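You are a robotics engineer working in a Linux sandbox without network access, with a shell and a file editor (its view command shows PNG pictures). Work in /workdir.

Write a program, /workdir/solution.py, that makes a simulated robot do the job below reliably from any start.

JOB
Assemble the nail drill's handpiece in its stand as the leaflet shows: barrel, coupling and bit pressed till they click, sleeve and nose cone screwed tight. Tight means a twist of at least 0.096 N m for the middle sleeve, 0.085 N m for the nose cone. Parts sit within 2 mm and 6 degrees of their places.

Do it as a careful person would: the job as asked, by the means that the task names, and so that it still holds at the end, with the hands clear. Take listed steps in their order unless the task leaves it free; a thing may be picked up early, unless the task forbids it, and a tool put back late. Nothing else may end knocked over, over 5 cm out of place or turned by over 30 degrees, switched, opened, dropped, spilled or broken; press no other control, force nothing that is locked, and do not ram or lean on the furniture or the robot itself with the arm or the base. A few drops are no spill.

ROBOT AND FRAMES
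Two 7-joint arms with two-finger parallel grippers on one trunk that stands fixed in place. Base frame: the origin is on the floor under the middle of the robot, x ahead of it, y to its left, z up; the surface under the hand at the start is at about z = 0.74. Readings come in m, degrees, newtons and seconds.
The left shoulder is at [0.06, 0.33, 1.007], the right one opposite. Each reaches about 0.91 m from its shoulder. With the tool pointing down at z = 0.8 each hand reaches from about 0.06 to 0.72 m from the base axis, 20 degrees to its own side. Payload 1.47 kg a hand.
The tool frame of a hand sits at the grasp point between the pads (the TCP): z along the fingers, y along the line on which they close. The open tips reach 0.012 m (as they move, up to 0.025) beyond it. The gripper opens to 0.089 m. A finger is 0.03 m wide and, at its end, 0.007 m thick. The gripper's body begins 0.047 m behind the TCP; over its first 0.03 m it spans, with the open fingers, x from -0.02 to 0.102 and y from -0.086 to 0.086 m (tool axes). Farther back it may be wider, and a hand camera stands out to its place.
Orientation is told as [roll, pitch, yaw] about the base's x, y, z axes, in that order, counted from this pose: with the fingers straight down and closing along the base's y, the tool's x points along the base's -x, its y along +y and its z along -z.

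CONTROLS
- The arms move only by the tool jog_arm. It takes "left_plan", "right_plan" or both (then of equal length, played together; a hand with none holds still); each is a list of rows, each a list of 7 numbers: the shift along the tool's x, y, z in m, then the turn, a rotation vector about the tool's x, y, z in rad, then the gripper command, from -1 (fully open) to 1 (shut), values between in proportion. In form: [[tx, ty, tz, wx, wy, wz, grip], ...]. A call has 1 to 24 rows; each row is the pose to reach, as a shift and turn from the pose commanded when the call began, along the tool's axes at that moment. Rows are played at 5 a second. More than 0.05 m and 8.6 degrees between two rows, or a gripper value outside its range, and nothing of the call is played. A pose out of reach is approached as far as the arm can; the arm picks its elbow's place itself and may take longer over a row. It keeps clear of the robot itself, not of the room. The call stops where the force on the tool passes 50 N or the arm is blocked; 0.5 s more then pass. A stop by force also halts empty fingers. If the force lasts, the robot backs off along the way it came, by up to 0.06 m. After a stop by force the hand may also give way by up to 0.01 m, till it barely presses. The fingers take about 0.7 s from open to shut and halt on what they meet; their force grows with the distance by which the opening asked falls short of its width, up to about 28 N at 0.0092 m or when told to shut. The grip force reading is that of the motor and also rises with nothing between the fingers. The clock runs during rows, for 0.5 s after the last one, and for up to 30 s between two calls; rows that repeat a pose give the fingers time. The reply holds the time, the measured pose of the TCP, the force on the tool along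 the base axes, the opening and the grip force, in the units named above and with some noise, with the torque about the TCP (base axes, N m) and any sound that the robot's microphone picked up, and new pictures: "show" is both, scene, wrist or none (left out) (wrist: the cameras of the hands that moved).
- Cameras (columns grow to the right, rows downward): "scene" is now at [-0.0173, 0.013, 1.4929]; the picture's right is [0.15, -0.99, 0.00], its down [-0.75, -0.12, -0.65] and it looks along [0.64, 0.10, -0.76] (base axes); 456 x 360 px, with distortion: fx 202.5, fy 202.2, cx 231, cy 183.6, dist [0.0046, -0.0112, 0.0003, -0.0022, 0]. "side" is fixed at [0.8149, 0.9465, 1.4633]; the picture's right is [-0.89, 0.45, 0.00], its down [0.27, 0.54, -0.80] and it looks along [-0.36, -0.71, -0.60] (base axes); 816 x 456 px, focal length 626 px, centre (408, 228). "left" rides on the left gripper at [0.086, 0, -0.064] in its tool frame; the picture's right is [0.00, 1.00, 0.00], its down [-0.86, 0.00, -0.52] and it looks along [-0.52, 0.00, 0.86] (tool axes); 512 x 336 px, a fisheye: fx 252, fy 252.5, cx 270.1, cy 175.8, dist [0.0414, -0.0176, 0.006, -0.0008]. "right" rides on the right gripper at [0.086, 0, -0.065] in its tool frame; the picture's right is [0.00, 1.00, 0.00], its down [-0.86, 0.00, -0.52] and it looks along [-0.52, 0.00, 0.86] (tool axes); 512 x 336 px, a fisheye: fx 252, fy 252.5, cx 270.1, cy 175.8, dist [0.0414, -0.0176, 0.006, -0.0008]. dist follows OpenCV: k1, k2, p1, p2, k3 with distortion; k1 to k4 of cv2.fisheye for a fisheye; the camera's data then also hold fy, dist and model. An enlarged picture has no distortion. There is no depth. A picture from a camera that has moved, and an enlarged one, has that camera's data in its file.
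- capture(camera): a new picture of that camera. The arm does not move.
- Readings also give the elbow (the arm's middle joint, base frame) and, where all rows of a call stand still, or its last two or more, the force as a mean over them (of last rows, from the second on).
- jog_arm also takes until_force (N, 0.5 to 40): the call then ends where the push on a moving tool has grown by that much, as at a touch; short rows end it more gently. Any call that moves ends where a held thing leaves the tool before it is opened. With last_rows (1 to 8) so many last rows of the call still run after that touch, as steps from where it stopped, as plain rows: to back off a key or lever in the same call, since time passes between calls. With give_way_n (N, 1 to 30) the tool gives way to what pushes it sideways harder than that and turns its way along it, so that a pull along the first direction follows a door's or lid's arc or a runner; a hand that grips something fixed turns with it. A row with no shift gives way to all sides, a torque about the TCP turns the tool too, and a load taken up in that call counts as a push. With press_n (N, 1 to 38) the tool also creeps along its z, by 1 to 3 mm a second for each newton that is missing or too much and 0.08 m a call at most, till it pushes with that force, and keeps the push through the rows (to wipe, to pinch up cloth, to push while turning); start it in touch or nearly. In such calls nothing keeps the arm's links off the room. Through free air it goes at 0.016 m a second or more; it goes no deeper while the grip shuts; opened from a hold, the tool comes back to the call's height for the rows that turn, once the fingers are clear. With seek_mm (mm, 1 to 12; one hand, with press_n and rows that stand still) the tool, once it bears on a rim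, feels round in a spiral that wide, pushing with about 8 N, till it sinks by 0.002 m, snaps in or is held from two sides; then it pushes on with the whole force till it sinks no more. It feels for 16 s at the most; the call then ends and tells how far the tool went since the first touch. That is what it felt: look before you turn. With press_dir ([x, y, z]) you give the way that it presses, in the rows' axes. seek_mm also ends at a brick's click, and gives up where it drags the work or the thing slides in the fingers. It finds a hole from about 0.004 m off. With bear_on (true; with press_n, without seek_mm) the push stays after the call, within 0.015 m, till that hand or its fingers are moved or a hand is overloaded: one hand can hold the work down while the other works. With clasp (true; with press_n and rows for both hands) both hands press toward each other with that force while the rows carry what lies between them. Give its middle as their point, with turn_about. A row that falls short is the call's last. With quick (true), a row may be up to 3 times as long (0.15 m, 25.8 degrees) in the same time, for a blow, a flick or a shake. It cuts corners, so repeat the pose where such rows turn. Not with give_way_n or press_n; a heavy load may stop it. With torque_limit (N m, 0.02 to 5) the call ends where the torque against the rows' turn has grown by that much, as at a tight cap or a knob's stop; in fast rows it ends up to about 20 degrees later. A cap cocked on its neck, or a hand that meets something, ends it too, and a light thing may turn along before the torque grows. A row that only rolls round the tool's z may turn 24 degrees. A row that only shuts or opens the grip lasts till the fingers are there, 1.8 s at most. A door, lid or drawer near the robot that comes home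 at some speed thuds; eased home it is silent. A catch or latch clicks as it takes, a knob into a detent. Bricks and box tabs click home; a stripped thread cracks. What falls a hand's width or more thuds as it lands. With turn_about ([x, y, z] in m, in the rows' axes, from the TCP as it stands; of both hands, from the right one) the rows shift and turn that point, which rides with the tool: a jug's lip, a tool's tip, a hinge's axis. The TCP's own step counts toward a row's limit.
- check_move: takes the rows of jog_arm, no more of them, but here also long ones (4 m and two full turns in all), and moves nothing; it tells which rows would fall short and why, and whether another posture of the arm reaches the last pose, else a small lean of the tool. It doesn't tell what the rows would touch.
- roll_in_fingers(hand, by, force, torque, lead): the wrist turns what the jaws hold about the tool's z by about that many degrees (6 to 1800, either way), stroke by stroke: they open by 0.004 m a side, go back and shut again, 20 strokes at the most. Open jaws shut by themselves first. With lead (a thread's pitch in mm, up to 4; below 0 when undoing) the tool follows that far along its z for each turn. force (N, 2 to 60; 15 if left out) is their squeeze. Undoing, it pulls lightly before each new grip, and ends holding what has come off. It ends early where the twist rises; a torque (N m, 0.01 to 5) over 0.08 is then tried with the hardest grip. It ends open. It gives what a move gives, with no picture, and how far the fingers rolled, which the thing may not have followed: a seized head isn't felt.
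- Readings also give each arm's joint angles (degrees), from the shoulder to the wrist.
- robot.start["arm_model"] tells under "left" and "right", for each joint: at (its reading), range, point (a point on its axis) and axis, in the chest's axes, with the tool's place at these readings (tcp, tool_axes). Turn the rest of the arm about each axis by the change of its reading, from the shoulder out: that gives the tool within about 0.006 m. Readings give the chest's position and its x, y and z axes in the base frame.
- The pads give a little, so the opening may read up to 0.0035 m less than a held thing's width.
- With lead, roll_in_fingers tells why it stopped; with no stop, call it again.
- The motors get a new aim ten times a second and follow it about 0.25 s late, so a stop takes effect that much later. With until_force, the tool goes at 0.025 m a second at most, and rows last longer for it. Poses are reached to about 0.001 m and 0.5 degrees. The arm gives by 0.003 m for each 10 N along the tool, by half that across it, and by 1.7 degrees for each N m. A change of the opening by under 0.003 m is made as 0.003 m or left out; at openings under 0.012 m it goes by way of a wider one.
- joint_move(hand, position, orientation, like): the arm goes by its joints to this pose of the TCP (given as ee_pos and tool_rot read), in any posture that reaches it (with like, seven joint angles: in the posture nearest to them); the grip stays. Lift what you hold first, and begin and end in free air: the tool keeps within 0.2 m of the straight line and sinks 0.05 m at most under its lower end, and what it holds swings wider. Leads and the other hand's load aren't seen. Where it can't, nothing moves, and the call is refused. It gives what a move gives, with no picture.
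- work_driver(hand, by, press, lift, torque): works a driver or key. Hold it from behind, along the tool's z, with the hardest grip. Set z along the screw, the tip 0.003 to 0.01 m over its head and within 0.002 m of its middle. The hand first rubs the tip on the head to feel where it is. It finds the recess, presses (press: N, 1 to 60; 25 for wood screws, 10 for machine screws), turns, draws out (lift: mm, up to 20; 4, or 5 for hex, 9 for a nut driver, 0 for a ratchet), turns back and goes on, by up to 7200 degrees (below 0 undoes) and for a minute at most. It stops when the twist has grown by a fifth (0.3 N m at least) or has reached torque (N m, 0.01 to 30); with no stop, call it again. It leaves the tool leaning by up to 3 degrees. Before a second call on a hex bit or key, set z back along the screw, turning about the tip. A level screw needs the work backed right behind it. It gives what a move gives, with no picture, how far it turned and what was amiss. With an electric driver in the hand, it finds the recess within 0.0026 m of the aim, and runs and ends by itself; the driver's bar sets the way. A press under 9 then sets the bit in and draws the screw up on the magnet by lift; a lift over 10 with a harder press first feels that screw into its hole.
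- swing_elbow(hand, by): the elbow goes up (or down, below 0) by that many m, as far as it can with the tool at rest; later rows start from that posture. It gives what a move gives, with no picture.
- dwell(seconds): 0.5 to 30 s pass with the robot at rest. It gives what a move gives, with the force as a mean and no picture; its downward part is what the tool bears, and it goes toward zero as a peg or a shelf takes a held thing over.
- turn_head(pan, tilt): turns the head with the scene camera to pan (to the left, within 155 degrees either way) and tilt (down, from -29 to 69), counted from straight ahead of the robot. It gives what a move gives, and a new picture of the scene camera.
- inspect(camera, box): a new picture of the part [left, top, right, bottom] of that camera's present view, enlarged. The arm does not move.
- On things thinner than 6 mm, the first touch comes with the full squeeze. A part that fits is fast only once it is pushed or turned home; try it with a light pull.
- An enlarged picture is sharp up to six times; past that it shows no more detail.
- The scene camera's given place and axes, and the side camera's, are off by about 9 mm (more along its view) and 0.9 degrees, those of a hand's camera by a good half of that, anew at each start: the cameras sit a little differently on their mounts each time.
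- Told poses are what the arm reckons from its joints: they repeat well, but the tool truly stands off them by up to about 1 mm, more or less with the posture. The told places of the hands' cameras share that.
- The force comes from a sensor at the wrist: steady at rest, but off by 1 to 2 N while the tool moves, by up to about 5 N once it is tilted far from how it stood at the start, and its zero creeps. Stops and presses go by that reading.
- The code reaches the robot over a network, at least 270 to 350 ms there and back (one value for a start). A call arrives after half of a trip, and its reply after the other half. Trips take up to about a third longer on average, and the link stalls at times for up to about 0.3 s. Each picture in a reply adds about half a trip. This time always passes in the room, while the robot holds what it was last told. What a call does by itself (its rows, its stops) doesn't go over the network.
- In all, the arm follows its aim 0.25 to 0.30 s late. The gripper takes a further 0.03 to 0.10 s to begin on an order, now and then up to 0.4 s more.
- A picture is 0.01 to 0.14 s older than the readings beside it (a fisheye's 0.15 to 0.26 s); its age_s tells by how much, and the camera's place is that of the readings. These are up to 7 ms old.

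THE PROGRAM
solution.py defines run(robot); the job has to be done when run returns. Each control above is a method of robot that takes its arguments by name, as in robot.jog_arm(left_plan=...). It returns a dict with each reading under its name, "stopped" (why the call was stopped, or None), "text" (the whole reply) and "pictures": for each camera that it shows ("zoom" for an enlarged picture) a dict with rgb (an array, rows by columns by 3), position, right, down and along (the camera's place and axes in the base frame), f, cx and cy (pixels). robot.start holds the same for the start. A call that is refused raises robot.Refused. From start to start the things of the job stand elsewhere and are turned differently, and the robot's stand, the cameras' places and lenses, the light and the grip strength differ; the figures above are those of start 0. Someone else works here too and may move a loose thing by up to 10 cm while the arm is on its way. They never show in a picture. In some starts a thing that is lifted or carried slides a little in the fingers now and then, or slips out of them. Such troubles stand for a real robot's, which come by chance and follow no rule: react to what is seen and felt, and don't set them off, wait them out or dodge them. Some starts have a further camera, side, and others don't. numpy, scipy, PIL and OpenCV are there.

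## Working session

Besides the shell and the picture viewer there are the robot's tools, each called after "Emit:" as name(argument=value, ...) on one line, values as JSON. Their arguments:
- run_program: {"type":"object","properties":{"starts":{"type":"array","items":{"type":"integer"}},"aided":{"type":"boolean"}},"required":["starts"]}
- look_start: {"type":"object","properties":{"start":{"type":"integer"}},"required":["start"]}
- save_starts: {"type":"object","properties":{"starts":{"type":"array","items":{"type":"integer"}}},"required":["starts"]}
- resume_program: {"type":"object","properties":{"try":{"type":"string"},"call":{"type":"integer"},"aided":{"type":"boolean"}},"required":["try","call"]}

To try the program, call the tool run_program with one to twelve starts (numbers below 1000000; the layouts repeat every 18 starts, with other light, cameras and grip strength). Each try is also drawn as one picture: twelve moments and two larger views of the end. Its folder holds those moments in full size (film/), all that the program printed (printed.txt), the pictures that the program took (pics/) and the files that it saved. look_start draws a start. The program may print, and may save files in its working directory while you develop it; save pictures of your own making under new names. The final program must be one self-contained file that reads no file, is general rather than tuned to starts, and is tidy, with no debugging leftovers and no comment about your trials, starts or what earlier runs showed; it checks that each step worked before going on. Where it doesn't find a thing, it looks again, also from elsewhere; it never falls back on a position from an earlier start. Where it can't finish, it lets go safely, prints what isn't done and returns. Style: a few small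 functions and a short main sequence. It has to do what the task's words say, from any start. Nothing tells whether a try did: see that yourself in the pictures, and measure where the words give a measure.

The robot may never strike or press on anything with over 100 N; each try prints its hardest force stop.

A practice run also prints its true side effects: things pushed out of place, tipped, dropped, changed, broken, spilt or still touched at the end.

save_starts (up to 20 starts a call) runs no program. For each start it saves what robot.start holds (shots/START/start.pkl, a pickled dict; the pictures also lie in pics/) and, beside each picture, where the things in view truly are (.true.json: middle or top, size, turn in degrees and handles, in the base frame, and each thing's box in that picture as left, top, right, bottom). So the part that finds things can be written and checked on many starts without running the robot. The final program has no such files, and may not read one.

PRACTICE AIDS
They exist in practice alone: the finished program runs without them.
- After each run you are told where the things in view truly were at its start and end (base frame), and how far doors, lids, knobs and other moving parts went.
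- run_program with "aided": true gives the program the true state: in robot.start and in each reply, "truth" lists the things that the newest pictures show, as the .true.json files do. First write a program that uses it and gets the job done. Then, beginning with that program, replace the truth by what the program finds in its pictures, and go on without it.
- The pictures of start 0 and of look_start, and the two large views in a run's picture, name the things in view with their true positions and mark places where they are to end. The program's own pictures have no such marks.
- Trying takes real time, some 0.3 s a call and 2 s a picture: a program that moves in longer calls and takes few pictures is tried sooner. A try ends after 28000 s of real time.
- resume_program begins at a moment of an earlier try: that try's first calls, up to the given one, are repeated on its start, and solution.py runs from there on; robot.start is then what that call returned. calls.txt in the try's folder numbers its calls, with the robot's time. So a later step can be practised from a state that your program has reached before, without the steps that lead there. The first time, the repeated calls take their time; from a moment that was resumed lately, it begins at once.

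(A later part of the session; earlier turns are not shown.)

```bash
cd /workdir; wc -l dev/*.py; cat dev/10_geom.py dev/20_arm.py
```

```text
    92 dev/10_geom.py
   282 dev/20_arm.py
   163 dev/30_vision.py
   136 dev/40_parts.py
   163 dev/45_scene.py
   170 dev/50_seeing.py
   109 dev/60_grasp.py
    93 dev/70_handling.py
   276 dev/80_assembly.py
    62 dev/base.py
    21 dev/e1.py
    29 dev/e2.py
    28 dev/e3.py
    27 dev/e4.py
    48 dev/e5.py
    33 dev/e6.py
    34 dev/e7.py
    13 dev/e8.py
    13 dev/fake.py
   104 dev/hooks.py
     9 dev/main.py
    89 dev/off.py
    11 dev/sheet.py
    70 dev/x.py
  2075 total
import contextlib
import itertools
import operator
import re

import cv2
import numpy as np
from scipy.ndimage import binary_fill_holes
from scipy.optimize import least_squares
from scipy.spatial.distance import cdist
from scipy.spatial.transform import Rotation

MM = 0.001
UP = np.array([0.0, 0.0, 1.0])
TOOL_DOWN = np.diag([-1.0, 1.0, -1.0])
RANDOM = np.random.default_rng(0)
norm, first, last = np.linalg.norm, operator.itemgetter(0), operator.itemgetter(-1)


class Trouble(Exception):
    """A step did not work out."""


class Refusal(Trouble):
    """The robot did not carry a call out."""


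# ---------------------------------------------------------------- geometry

def unit(v):
    return np.asarray(v, float) / norm(v, axis=-1, keepdims=True)


def heading(azimuth, elevation=0.0):
    a, e = np.radians(azimuth), np.radians(elevation)
    return np.array([np.cos(a) * np.cos(e), np.sin(a) * np.cos(e), np.sin(e)])


def azimuth_of(v):
    return np.degrees(np.arctan2(v[1], v[0]))


def angle(a, b):
    return np.degrees(np.arccos(np.clip(unit(a) @ unit(b), -1, 1)))


def pose(place=(0, 0, 0), axes=np.eye(3)):
    matrix = np.eye(4)
    matrix[:3, :3], matrix[:3, 3] = axes, place
    return matrix


def turn(axis, degrees):
    return pose(axes=Rotation.from_rotvec(np.radians(degrees) * unit(axis)).as_matrix())


def twist(six):
    """The pose for a shift and a rotation vector."""
    return pose(six[:3], Rotation.from_rotvec(six[3:6]).as_matrix())


def along(place, axis, toward=(0.8, 0.6, 0.01)):
    """The pose at a place whose z is the axis and whose x points as nearly as it can toward a direction."""
    y = unit(np.cross(axis, toward))
    return pose(place, np.column_stack([np.cross(y, unit(axis)), y, unit(axis)]))


def inverse(matrix):
    return np.linalg.inv(matrix)


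def apply(matrix, points):
    """Points moved by one pose or by each of several."""
    points = np.asarray(points, float)
    shift = matrix[..., :3, 3]
    return points @ np.swapaxes(matrix[..., :3, :3], -1, -2) + (shift[..., None, :] if points.ndim > 1 else shift)


def grid(*ranges):
    return np.array(list(itertools.product(*ranges)), float)


def rings(section, count):
    """Points all round the z axis for each (radius, height)."""
    turns = np.linspace(0, 2 * np.pi, count, endpoint=False)
    return np.array([(r * np.cos(a), r * np.sin(a), z) for r, z in section for a in turns])


def rim(half, margin=0.0, count=12):
    """Points all round a rectangle."""
    corners = np.array([(-1, -1, 0), (1, -1, 0), (1, 1, 0), (-1, 1, 0)]) * (half + margin)
    return np.concatenate([np.linspace(a, b, count, endpoint=False) for a, b in zip(corners, np.roll(corners, -1, 0))])

# ---------------------------------------------------------------- solids and clearance

class Solid:
    """A box (three half sizes) or a cylinder (radius, half length) that the hands keep off."""

    def __init__(self, where, *half):
        self.where, self.into, self.half = where, inverse(where), half

    def distance(self, points):
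        x, y, z = np.moveaxis(apply(self.into, points), -1, 0)
        spans = (np.hypot(x, y), abs(z)) if len(self.half) == 2 else (abs(x), abs(y), abs(z))
        return np.max([span - half for span, half in zip(spans, self.half)], 0)

    def corners(self, margin):
        half = np.add(self.half, margin)
        return apply(self.where, grid(*np.outer(half, [-1, 1])) if len(half) == 3 else rings([half, half * [1, -1]], 16))


def clearance(solids, points, radii):
    """For each set of balls, its least distance from the solids."""
    least = np.full(len(points), 1.0)
    for solid in solids:
        least = np.minimum(least, (solid.distance(points) - radii).min(1))
    return least


def fingertip(opening):
    """How far the tips reach beyond the TCP: the fingers swing on 55 mm links."""
    return np.sqrt(0.055 ** 2 - (opening / 2 - 0.0089) ** 2) - 0.030


def finger_balls(opening):
    """Balls (x, y, z, radius) in the tool frame that fill the two fingers."""
    rim = [(x, 3.5) for x in (-11.3, -5.5, 0, 5.5, 11.3)] + [(x, z) for x in (-11.5, 0, 11.5) for z in (9, 15, 22, 30)]
    balls = [(x, 3.5, back, 3.5) for x, back in rim] + [(x, 9, back, 4) for x in (-4, 4) for back in (13, 20, 28)]
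    balls += [(0, 13, 44, 13), (0, 29, 56, 12), (0, 38, 68, 12)]
    return np.array([(x * MM, side * (opening / 2 + y * MM), fingertip(opening) - back * MM, r * MM)
                     for x, y, back, r in balls for side in (-1, 1)])


HAND_BALLS = MM * np.array(
    [(0, y, -72, 28) for y in (-28, 0, 28)] + [(0, y, -108, 37) for y in (-17, 17)]
    + [(0, 0, z, 46) for z in (-150, -195, -240)] + [(88, 0, -70, 27), (55, 0, -92, 17)])


def hand_solids(tool, opening):
    """What a hand hides from a camera, and the room that it takes."""
    tip = fingertip(opening)
    solids = [Solid(tool @ pose([0, 0, -0.16]), 0.035, 0.048, 0.113), Solid(tool @ pose([0.088, 0, -0.088]), 0.018, 0.018, 0.018)]
    for side in (-1, 1):
        for out, back, half in ((3.5, 19, (15, 3.5, 19)), (9.5, 27, (8, 3.5, 19)), (20, 57, (13, 20, 18))):
            solids.append(Solid(tool @ pose([0, side * (opening / 2 + out * MM), tip - back * MM]), *np.multiply(half, MM)))
    return solids


# ---------------------------------------------------------------- arms

class Chain:
    """The kinematics of one arm, for many postures at once."""

    EASY = np.radians([0, 20, 0, 95, 0, 60, 0])
    STRAIN = np.array([0.3, 0.3, 0.6, 0.6, 0.3, 0.2, 0.12])

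    def __init__(self, model, chest):
        self.zero, self.limits = np.radians(model["at"]), np.radians(model["range"])
        self.points, self.axes = apply(chest, model["point"]), unit(model["axis"]) @ chest[:3, :3].T
        self.tool = chest @ pose(model["tcp"], Rotation.from_matrix(np.transpose(model["tool_axes"])).as_matrix())

    def forward(self, joints):
        """The tool's poses, and a point on each joint's axis with its direction."""
        link, points, axes = np.tile(np.eye(4), (len(joints), 1, 1)), [], []
        for point, axis, turned in zip(self.points, self.axes, (joints - self.zero).T):
            points.append(apply(link, point))
            axes.append(link[:, :3, :3] @ axis)
            step = np.tile(np.eye(4), (len(joints), 1, 1))
            step[:, :3, :3] = Rotation.from_rotvec(turned[:, None] * axis).as_matrix()
            step[:, :3, 3] = point - step[:, :3, :3] @ point
            link = link @ step
        return link @ self.tool, np.stack(points, 1), np.stack(axes, 1)

    def solve(self, goals, joints, steps=25):
        """Postures near the given ones that reach the goals, and whether they do."""
        low, high = self.limits[:, 0] + 0.17, self.limits[:, 1] - 0.17
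        for step in range(steps):
            tool, points, axes = self.forward(joints)
            spin = Rotation.from_matrix(goals[:, :3, :3] @ tool[:, :3, :3].transpose(0, 2, 1)).as_rotvec()
            error = np.hstack([goals[:, :3, 3] - tool[:, :3, 3], 0.3 * spin])
            rates = np.concatenate([np.cross(axes, tool[:, None, :3, 3] - points), 0.3 * axes], 2)
            if step == 0:
                joints = joints + np.outer((spin * axes[:, 6]).sum(1), np.eye(7)[6])
                continue
            change = (rates @ np.linalg.solve(rates.transpose(0, 2, 1) @ rates + 3e-4 * np.eye(6), error[..., None]))[..., 0]
            joints = joints + change / np.maximum(1, 2.5 * abs(change).max(1, keepdims=True))
            joints[:, 6] = (joints[:, 6] + np.pi) % (2 * np.pi) - np.pi
            joints[:, :6] = np.clip(joints[:, :6], low[:6], high[:6])
        return joints, (norm(error, axis=1) < 0.5 * MM) & (abs(joints[:, 6]) < high[6])

    def balls(self, joints):
        """Middles and radii of balls that fill the wrist and the forearm."""
        tool, points, axes = self.forward(joints)
        wrist, elbow = points[:, 5], points[:, 3]
        forearm = axes[:, 4] * ((elbow - wrist) * axes[:, 4]).sum(1, keepdims=True)
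        middles = [wrist + share * forearm for share in (0, 0.2, 0.4, 0.6, 0.8)] + [(wrist + points[:, 6]) / 2, elbow]
        return np.stack(middles, 1), np.array([0.068, 0.068, 0.06, 0.055, 0.055, 0.055, 0.075])

    def postures(self, goals, solids):
        """The easiest posture for each goal and its strain, which is infinite where there is none."""
        reach = goals[:, :3, 3] - 0.25 * goals[:, :3, 2] - self.points[0]
        seeds = np.radians([[0, 20, 0, 95, 0, 60, 0], [-25, 25, 25, 95, 90, 50, 0], [25, 25, -25, 95, -90, 50, 0],
                            [25, 25, -25, 95, 90, 50, 0], [-25, 25, 25, 95, -90, 50, 0]])
        joints = np.tile(seeds, (len(goals), 1))
        joints[:, 0] += np.repeat(np.arctan2(reach[:, 1], reach[:, 0]) * self.axes[0, 2], len(seeds))
        joints, reached = self.solve(np.repeat(goals, len(seeds), 0), joints)
        middles, radii = self.balls(joints)
        droop = np.maximum(0, 1.05 - middles[:, -1, 2])
        strain = (joints - self.EASY) ** 2 @ self.STRAIN + 8 * np.maximum(0, 0.75 - joints[:, 3]) + 30 * droop
        strain[~reached | (clearance(solids, middles, radii) < 0.02) | (droop > 0.1)] = np.inf
        best = np.arange(len(goals)) * len(seeds) + strain.reshape(len(goals), -1).argmin(1)
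        return joints[best], strain[best]


class Rig:
    """The robot with its latest readings."""

    def __init__(self, robot):
        self.robot, self.readings, self.clicks = robot, dict(robot.start), 0
        self.left, self.right = Arm(self, "left", 1), Arm(self, "right", -1)
        self.left.other, self.right.other = self.right, self.left
        self.arms = [self.left, self.right]

    def call(self, control, **arguments):
        try:
            reply = getattr(self.robot, control)(**arguments)
        except self.robot.Refused as refusal:
            raise Refusal(f"{control} was refused: {refusal}") from refusal
        self.readings.update(reply)
        self.clicks += bool(re.search("heard.*(snap|click)", reply["text"]))
        if any(arm.held is not None and arm.opening < 1.2 * MM for arm in self.arms):
            raise Trouble("a part slipped out of the fingers")
        return reply


class Arm:
    OPEN = 0.0888
    CAMERA = pose([0.086, 0, -0.0645], np.transpose([[0, 1, 0], [-0.8565, 0, -0.5161], [-0.5161, 0, 0.8565]]))

    def __init__(self, rig, name, side):
        start = rig.readings
        self.rig, self.name, self.side, self.other = rig, name, side, None
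        self.chain = Chain(start["arm_model"][name], pose(start["chest position"], np.transpose(start["chest axes"])))
        self.lens = start["pictures"][name]
        self.mount_error, self.white = np.eye(4), np.ones(3)
        self.asked, self.rest = self.OPEN, pose([0.33, side * 0.42, 1.0], TOOL_DOWN)
        self.held, self.load, self.source = None, np.zeros((0, 4)), None

    def reading(self, key):
        return np.array(self.rig.readings[f"{self.name}_{key}"], float)

    @property
    def tool(self):
        axes = Rotation.from_euler("xyz", self.reading("tool_rot"), degrees=True).as_matrix() @ TOOL_DOWN
        return pose(self.reading("ee_pos"), axes)

    @property
    def joints(self):
        return np.radians(self.reading("joint angles"))

    @property
    def opening(self):
        return float(self.reading("width"))

    def solids(self):
        middles, radii = self.chain.balls(self.joints[None])
        return hand_solids(self.tool, self.opening) + [Solid(pose(m), r, r) for m, r in zip(middles[0], radii)]

    def room(self, tools, solids):
        """How far the hand, with what it holds, stays from the solids at each of the tool poses."""
        balls = np.vstack([finger_balls(self.opening), HAND_BALLS, self.load])
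        return clearance(solids, apply(tools, balls[:, :3]), balls[:, 3])

    def jog(self, *goals, opening=None, pace=0.035, hold=0, **options):
        """Moves the tool in straight lines through the goals; hold repeats the last one."""
        self.asked = self.asked if opening is None else opening
        grip = float(np.clip(1 - 2 * self.asked / self.OPEN, -1, 1))
        path = [self.tool]
        for goal in goals or path[:1]:
            way = inverse(path[-1]) @ goal
            whole = np.r_[way[:3, 3], Rotation.from_matrix(way[:3, :3]).as_rotvec()]
            count = int(max(1, np.ceil(norm(whole[:3]) / pace), np.ceil(norm(whole[3:]) / 0.12)))
            path += [path[-1] @ twist(whole * step / count) for step in range(1, count + 1)]
        path += path[-1:] * hold
        for done in range(1, len(path), 24):
            ways = inverse(self.tool) @ np.array(path[done:done + 24])
            rows = np.column_stack([ways[:, :3, 3], Rotation.from_matrix(ways[:, :3, :3]).as_rotvec(), [grip] * len(ways)])
            reply = self.rig.call("jog_arm", **{f"{self.name}_plan": rows.tolist()}, **options)
            if reply["stopped"]:
                break
        return reply

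    def shifted(self, shift):
        return pose(shift) @ self.tool

    def swing(self, joints):
        """Goes to a posture along the straight line between the joint angles, in shorter steps where one is refused."""
        stride, steps = 0.9, np.inf
        while steps > 1:
            steps = max(1, np.ceil((abs(joints - self.joints) * [1, 1, 1, 1, 0.7, 0.7, 0.2]).max() / stride))
            before, posture = self.joints, self.joints + (joints - self.joints) / steps
            tool = self.chain.forward(posture[None])[0][0]
            orientation = Rotation.from_matrix(tool[:3, :3] @ TOOL_DOWN).as_euler("xyz", degrees=True)
            try:
                self.rig.call("joint_move", hand=self.name, position=tool[:3, 3].tolist(),
                              orientation=orientation.tolist(), like=np.degrees(posture).tolist())
            except Refusal:
                stride, steps = stride / 2, np.inf
                if stride > 0.1:
                    continue
            if steps > 1 and norm(joints - self.joints) > norm(joints - before) - 0.02:
                raise Trouble(f"the {self.name} arm does not get on")

    def travel(self, goal, joints, solids):
        """Goes to a pose in free air, lifting and drawing back as far as the way needs; tells whether there was a way."""
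        ends = np.array([self.tool, goal])
        for up, back in ((0, 0), (0.04, 0), (0.09, 0.02), (0.15, 0.06), (0.22, 0.1), (0.26, 0.2)):
            raised = ends.copy()
            raised[:, 2, 3] = np.maximum(ends[:, 2, 3], ends[:, 2, 3].min() + up)
            raised[:, 0, 3] -= np.clip(ends[:, 0, 3] - 0.4, 0, back)
            postures, reached = self.chain.solve(raised, np.array([self.joints, joints]))
            path = np.linspace(*postures, 30)
            rises = np.concatenate([np.linspace(end, top, 8) for end, top in zip(ends, raised)])
            if (reached.all() and self.room(self.chain.forward(path)[0], solids).min() > 0.02
                    and clearance(solids, *self.chain.balls(path)).min() > 0.015
                    and self.room(rises, solids).min() > min(0.008, self.room(ends, solids).min() - MM)):
                break
        else:
            return False
        if norm(raised[0] - ends[0]) > MM:
            self.jog(raised[0])
        self.swing(postures[1])
        if norm(raised[1] - ends[1]) > MM:
            self.jog(goal)
        return True

    def reach(self, goals, solids, costs=0.0, room=0.025):
        """Goes to the easiest of several poses, by way of the resting place if need be, and tells which one it was."""
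        goals, solids = np.array(goals), solids + self.other.solids()
        joints, strain = self.chain.postures(goals, solids)
        strain = strain + costs + 0.1 * abs(joints - self.joints).max(1)
        strain[self.room(goals, solids) < room] = np.inf
        easiest = np.argsort(strain)[:min(8, np.isfinite(strain).sum())]
        for detour in (False, True) if len(easiest) else ():
            if detour:
                self.travel(self.rest, self.chain.postures(self.rest[None], solids)[0][0], solids)
            for best in easiest:
                if self.travel(goals[best], joints[best], solids):
                    return best
        raise Trouble(f"the {self.name} hand cannot get there")

    def looks(self, target, direction, distance, rolls=range(0, 360, 45)):
        """Tool poses from which the camera, standing off in a direction, sees the target clear of the fingers."""
        camera = along(target + distance * direction, -direction, -UP) @ turn(UP, -90)
        return [camera @ turn(UP, roll) @ turn([1, 0, 0], -8) @ inverse(self.CAMERA) for roll in rolls]

    def sees(self, target):
        """Whether the camera looks at a point from nearby and from the side."""
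        camera = self.tool @ self.CAMERA
        sight = target - camera[:3, 3]
        return norm(sight) < 0.26 and angle(sight, camera[:3, 2]) < 25 and abs(unit(sight)[2]) < 0.45

    def picture(self, target, size):
        """An enlarged picture, some size across, of a point."""
        x, y, z = apply(inverse(self.tool @ self.mount_error @ self.CAMERA), target)
        off = np.arctan2(np.hypot(x, y), z)
        off *= 1 + np.polyval([*self.lens["dist"][::-1], 0], off ** 2)
        middle = [self.lens["cx"], self.lens["cy"]] + self.lens["f"] * off * unit([x, y])
        half = np.clip(self.lens["f"] * np.arctan(size / 2 / norm([x, y, z])), 43, 165)
        middle = np.clip(middle, half, np.subtract(self.lens["rgb"].shape[1::-1], half))
        box = np.r_[middle - half, middle + half].round().astype(int).tolist()
        shot = self.rig.call("inspect", camera=self.name, box=box)["pictures"]["zoom"]
        return View(shot, self.tool @ self.mount_error @ inverse(self.tool), self.white)
```

```bash
cd /workdir; cat dev/60_grasp.py dev/70_handling.py
```

```text
# ---------------------------------------------------------------- grasps

def grasps(part, slants):
    """Ways to take a part between the pads: tool poses in the part's frame, the kind of each (its slant to the
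    part's axis and the camera's side), and a cost that is low for a long hold well inside the pads."""
    found, tip = [], fingertip(2 * part.radius)
    heights = np.arange(*part.grip, 0.25 * MM)
    for kind, (slant, roll) in enumerate(itertools.product(slants, (0, 180))):
        axes = turn([0, 1, 0], 180 - slant) @ turn(UP, roll)
        step = np.clip(part.length / 16, 0.7 * MM, 3 * MM)
        for height, depth in grid(np.arange(part.grip[0] - 9 * MM, part.grip[1] + 11 * MM, step), [1.5, 2.5, 4, 6, 9, 13] if slant else [0]):
            tool = pose([0, 0, height]) @ axes @ pose([0, 0, depth * MM - tip])
            x, _, z = apply(inverse(tool), np.outer(heights, UP)).T
            inside = np.minimum.reduce([15 * MM - abs(x), tip - z, z - tip + 36 * MM, (tip - z + 12.6 * MM - abs(x)) / 1.41])
            hold = 0.25 * MM * (inside > 0.7 * MM).sum()
            if hold >= min(7 * MM, 0.4 * (part.grip[1] - part.grip[0])) and inside.max() > min(2.4 * MM, 0.4 * part.radius):
                hidden = max(0.0, 8 * MM - heights[inside > 0].min())
                cost = 8 * MM / min(hold, 22 * MM) + 2 * MM / min(inside.max(), 7 * MM) + 90 * hidden + slant / 150
                found.append((tool, kind, cost))
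    return [np.array(column) for column in zip(*found)]


def hand_room(tools, opening, solids, near):
    """The clearance of the fingers at many tool poses near one point, and that of the rest of the hand, less a margin."""
    close = [solid for solid in solids if solid.distance(near) < 0.11]
    fingers = finger_balls(opening)
    return np.minimum(clearance(close, apply(tools, fingers[:, :3]), fingers[:, 3]),
                      clearance(solids, apply(tools, HAND_BALLS[:, :3]), HAND_BALLS[:, 3]) - 6 * MM)


def spins(where, azimuths):
    """The same body of revolution, turned about its axis."""
    return np.array([where @ turn(UP, azimuth) for azimuth in azimuths])


def plan_grasp(arm, bench, part, docks, slack, slants, dock_cost=None):
    """The cheapest grasp that suits both where the part lies and one of the docks, the poses in which it may be put
    down. Gives the cost, the tool's pose for picking, and the opening to come with."""
    where, solids, width = bench.loose[part], bench.solids(without=part), part.width
    relations, kinds, costs = grasps(part, slants)
    room = hand_room(pose(slack * UP) @ docks[0] @ relations, width + 3 * MM, solids, docks[0][:3, 3])
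    costs = costs + np.where(room > 0.7 * MM, 1.5 * MM / np.clip(room, 0.7 * MM, 4 * MM), np.inf)
    options = []
    for kind in np.unique(kinds[np.isfinite(costs)]):
        usable = np.flatnonzero((kinds == kind) & np.isfinite(costs))
        goals = docks @ relations[usable[costs[usable].argmin()]]
        strain = arm.chain.postures(goals, solids)[1] + (dock_cost(arm, goals) if dock_cost else 0)
        docking = strain[hand_room(goals, width, solids, docks[0][:3, 3]) > -slack].min(initial=np.inf)
        for spin in spins(along(where[:3, 3], where[:3, 2], UP + [0.01, 0, 0]), range(0, 360, 10)) if docking < np.inf else []:
            tools = spin @ relations[usable]
            if tools[0, 2, 2] < -0.25:
                rooms = np.array([hand_room(tools, width + 2 * gap, solids, where[:3, 3]) for gap in (2 * MM, 4.5 * MM)])
                totals = np.where(rooms > 0.8 * MM, costs[usable] + 3 * MM / np.clip(rooms, 0.8 * MM, 4 * MM) + [[0.8], [0]], np.inf)
                wide, best = np.unravel_index(totals.argmin(), totals.shape)
                options.append((totals.min() + 0.5 * docking, tools[best], width + (4 * MM, 9 * MM)[wide]))
    options = [option for option in options if option[0] < np.inf]
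    if not options:
        return np.inf, None, None
    totals, tools, openings = (np.array(column) for column in zip(*options))
    totals += 0.5 * arm.chain.postures(tools, solids)[1] + 0.3 * RANDOM.random(len(totals))
    for best in np.argsort(totals)[:np.isfinite(totals).sum()]:
        way = tools[best] @ np.array([pose([0, 0, -back]) for back in (0.005, 0.012, 0.025, 0.04, 0.06)])
        if hand_room(way, openings[best], solids, where[:3, 3]).min() > 0.5 * MM:
            return totals[best], tools[best], openings[best]
    return np.inf, None, None


def sprawl(arm, tools):
    """A cost for tool poses over the stack that is low where the hand leaves the other one a view across it."""
    wanted = heading(180 - arm.side * 50)
    return 4 * (tools[:, :3, 1] @ wanted) ** 2 + 1 - (tools[:, :3, :3] @ [0.3, 0, -1]) @ wanted


def docks_at(place):
    return spins(pose(place), range(0, 360, 15))


def free_spot(bench, part):
    """A clear place on the table in front of the board that both hands reach."""
    spots = apply(bench.board, grid(np.arange(-0.22, -0.149, 0.02), np.arange(-0.2, 0.21, 0.02), [0.02]))
    others = [solid for other, where in bench.loose.items() if other is not part for solid in other.solids(where)]
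    costs = norm(spots[:, :2] - [0.45, 0], axis=1) - 5 * np.minimum(clearance(others, spots[:, None], 0), 0.09)
    return np.r_[spots[costs.argmin(), :2], bench.table]


def lying_docks(bench, part, rolls):
    """Poses of a part that lies on a free spot with its top toward the robot."""
    poses = [resting(part, axis, free_spot(bench, part)) for axis in map(heading, (180, 150, 210, 120, 240))]
    return np.array([along(where[:3, 3], where[:3, 2], -UP) @ turn(UP, roll) for roll in rolls for where in poses])


def plan_pick(rig, bench, part):
    """The arm and the grasp for taking a part to the stack or, where none suits both ends of that way, for laying it
    on a free spot. Gives the docks on that spot too, or None."""
    lying = lying_docks(bench, part, (0, -25, 25))
    routes = [(0, None, (docks_at(bench.on_axis(part.seat)), part.slack, (0, 15, 30, 45, 60, 70, 80, 90), sprawl)),
              (6, lying, (lying, 0, (45, 60, 75, 90, 105, 120, 135)))]
    best = (np.inf,)
    for extra, docks, terms in routes:
        for arm in rig.arms if best[0] > extra + 3 else []:
            cost, *grasp = plan_grasp(arm, bench, part, *terms)
            say('  plan', arm.name, extra, cost)
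            if cost + extra < best[0]:
                best = (cost + extra, arm, grasp, docks)
    if best[0] == np.inf:
        bench.lose(part, part.middle(bench.loose[part]))
        raise Trouble(f"no way was found to take the {part.name}")
    return best[1:]


# ---------------------------------------------------------------- picking and carrying

def take_hold(arm, part, where):
    """Notes how a part sits in the hand: the pads have centred it."""
    held = inverse(arm.tool) @ where
    middle, axis = part.middle(held) * [1, 0, 1], unit(held[:3, 2] * [1, 0, 1])
    arm.held = along(middle - axis * part.length / 2, axis, UP + [1e-3, 0, 0])
    arm.load = np.array([[*apply(arm.held, [0, 0, z]), r] for r, z0, z1 in part.bands
                         for z in np.linspace(min(z0 + r / 2, z1), max(z1 - r / 2, z0), 4)])
    arm.source = arm.tool @ arm.held


def pick(arm, bench, part, tool, opening):
    """Takes a part up, after a last look at whether it is still there."""
    TAG[0] = 'pick ' + part.name
    where, above = bench.loose[part], tool @ pose([0, 0, -0.06])
    park(arm.other, bench)
    arm.jog(opening=opening)
    arm.reach([above], bench.solids(), room=0)
    blinds = hand_solids(arm.tool, arm.opening) + bench.solids(without=part)
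    view = arm.picture(part.middle(where), part.length + 0.03)
    seen, score = fit(part, where, [view], 0.0015, 1.5, 0.0003, blinds)
    say('  last look', score, (part.middle(seen) - part.middle(where)) * 1e3, angle(seen[:3, 2], where[:3, 2]))
    DEBUG([view], [(part, seen)], blinds)
    bench.lose(part, part.middle(where))
    if score < 0.9 * part.clear:
        raise Trouble(f"the {part.name} is not where it was")
    tool = seen @ inverse(where) @ tool
    blocked = arm.jog(tool @ pose([0, 0, -0.025]), pace=0.005, until_force=8)["stopped"]
    blocked = blocked or arm.jog(tool, pace=0.003, until_force=6)["stopped"]
    say('  at grasp', (inverse(tool) @ arm.tool)[:3, 3] * 1e3, arm.reading('contact_force'), blocked)
    if norm((arm.tool - tool)[:3, 3]) < 3.5 * MM:
        arm.jog(opening=0, hold=1)
    say('  closed', arm.opening, arm.reading('finger_force'), arm.reading('contact_force'))
    if not -3.5 * MM < arm.opening - part.width < 2 * MM:
        arm.jog(opening=opening)
        arm.jog(above, pace=0.01)
        raise Trouble(f"the fingers missed the {part.name}")
    take_hold(arm, part, seen)
    arm.jog(arm.shifted(0.025 * UP), pace=0.004)
    arm.jog(arm.shifted(0.04 * UP), pace=0.015)
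    say('  lifted', arm.opening, arm.reading('contact_force'))


def let_go(arm, part):
    """Opens the fingers a little and draws the hand away."""
    arm.held, arm.load = None, np.zeros((0, 4))
    arm.jog(opening=part.width + 8 * MM, hold=1)
    arm.jog(pose(0.05 * UP) @ arm.tool @ pose([0, 0, -0.015]), pace=0.012)


def put_down(arm, bench, part, docks):
    """Sets the held part down in the easiest of several poses, sooner in the first ones."""
    goals = docks @ inverse(arm.held)
    low = hand_room(goals, part.width, bench.solids(), docks[0][:3, 3]) < -MM
    park(arm.other, bench)
    costs = 3 * goals[:, 2, 2] + 50 * low + np.linspace(0, 4, len(docks))
    goal = goals[arm.reach(pose(0.04 * UP) @ goals, bench.solids(), costs, room=0.005)]
    arm.jog(pose(-2 * MM * UP) @ goal, pace=0.002, until_force=5)
    say('  put down', (arm.tool - goal)[:3, 3] * 1e3, arm.reading('contact_force'))
    bench.lose(part, part.middle(arm.tool @ arm.held))
    let_go(arm, part)


def fetch(rig, bench, part):
    """Takes a part up in a grasp that suits the stack, by way of the table if need be, and gives the arm that has it."""
    for _ in range(3):
        if part not in bench.loose:
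            search(rig, bench, [part])
        if part not in bench.loose:
            break
        arm, grasp, docks = plan_pick(rig, bench, part)
        say('  grasp', arm.name, grasp[1], (inverse(bench.loose[part]) @ grasp[0])[:3, 2:].T.round(3), 'direct' if docks is None else 'staged')
        pick(arm, bench, part, *grasp)
        if docks is None:
            return arm
        put_down(arm, bench, part, docks)
    raise Trouble(f"the {part.name} could not be fetched")


def free_hands(rig, bench, part):
    """Puts a part that is still held down, or notes where it slipped out."""
    for arm in rig.arms:
        if arm.held is not None and arm.opening < 1.2 * MM:
            bench.lose(part, part.middle(arm.tool @ arm.held))
            arm.held, arm.load = None, np.zeros((0, 4))
            arm.jog(opening=0.04)
        if arm.held is not None:
            standing = docks_at(free_spot(bench, part)) if part.length < 8 * part.radius else []
            arm.jog(arm.shifted(0.03 * UP))
            put_down(arm, bench, part, np.array([*standing, *lying_docks(bench, part, range(0, 360, 30)), arm.source]))
```

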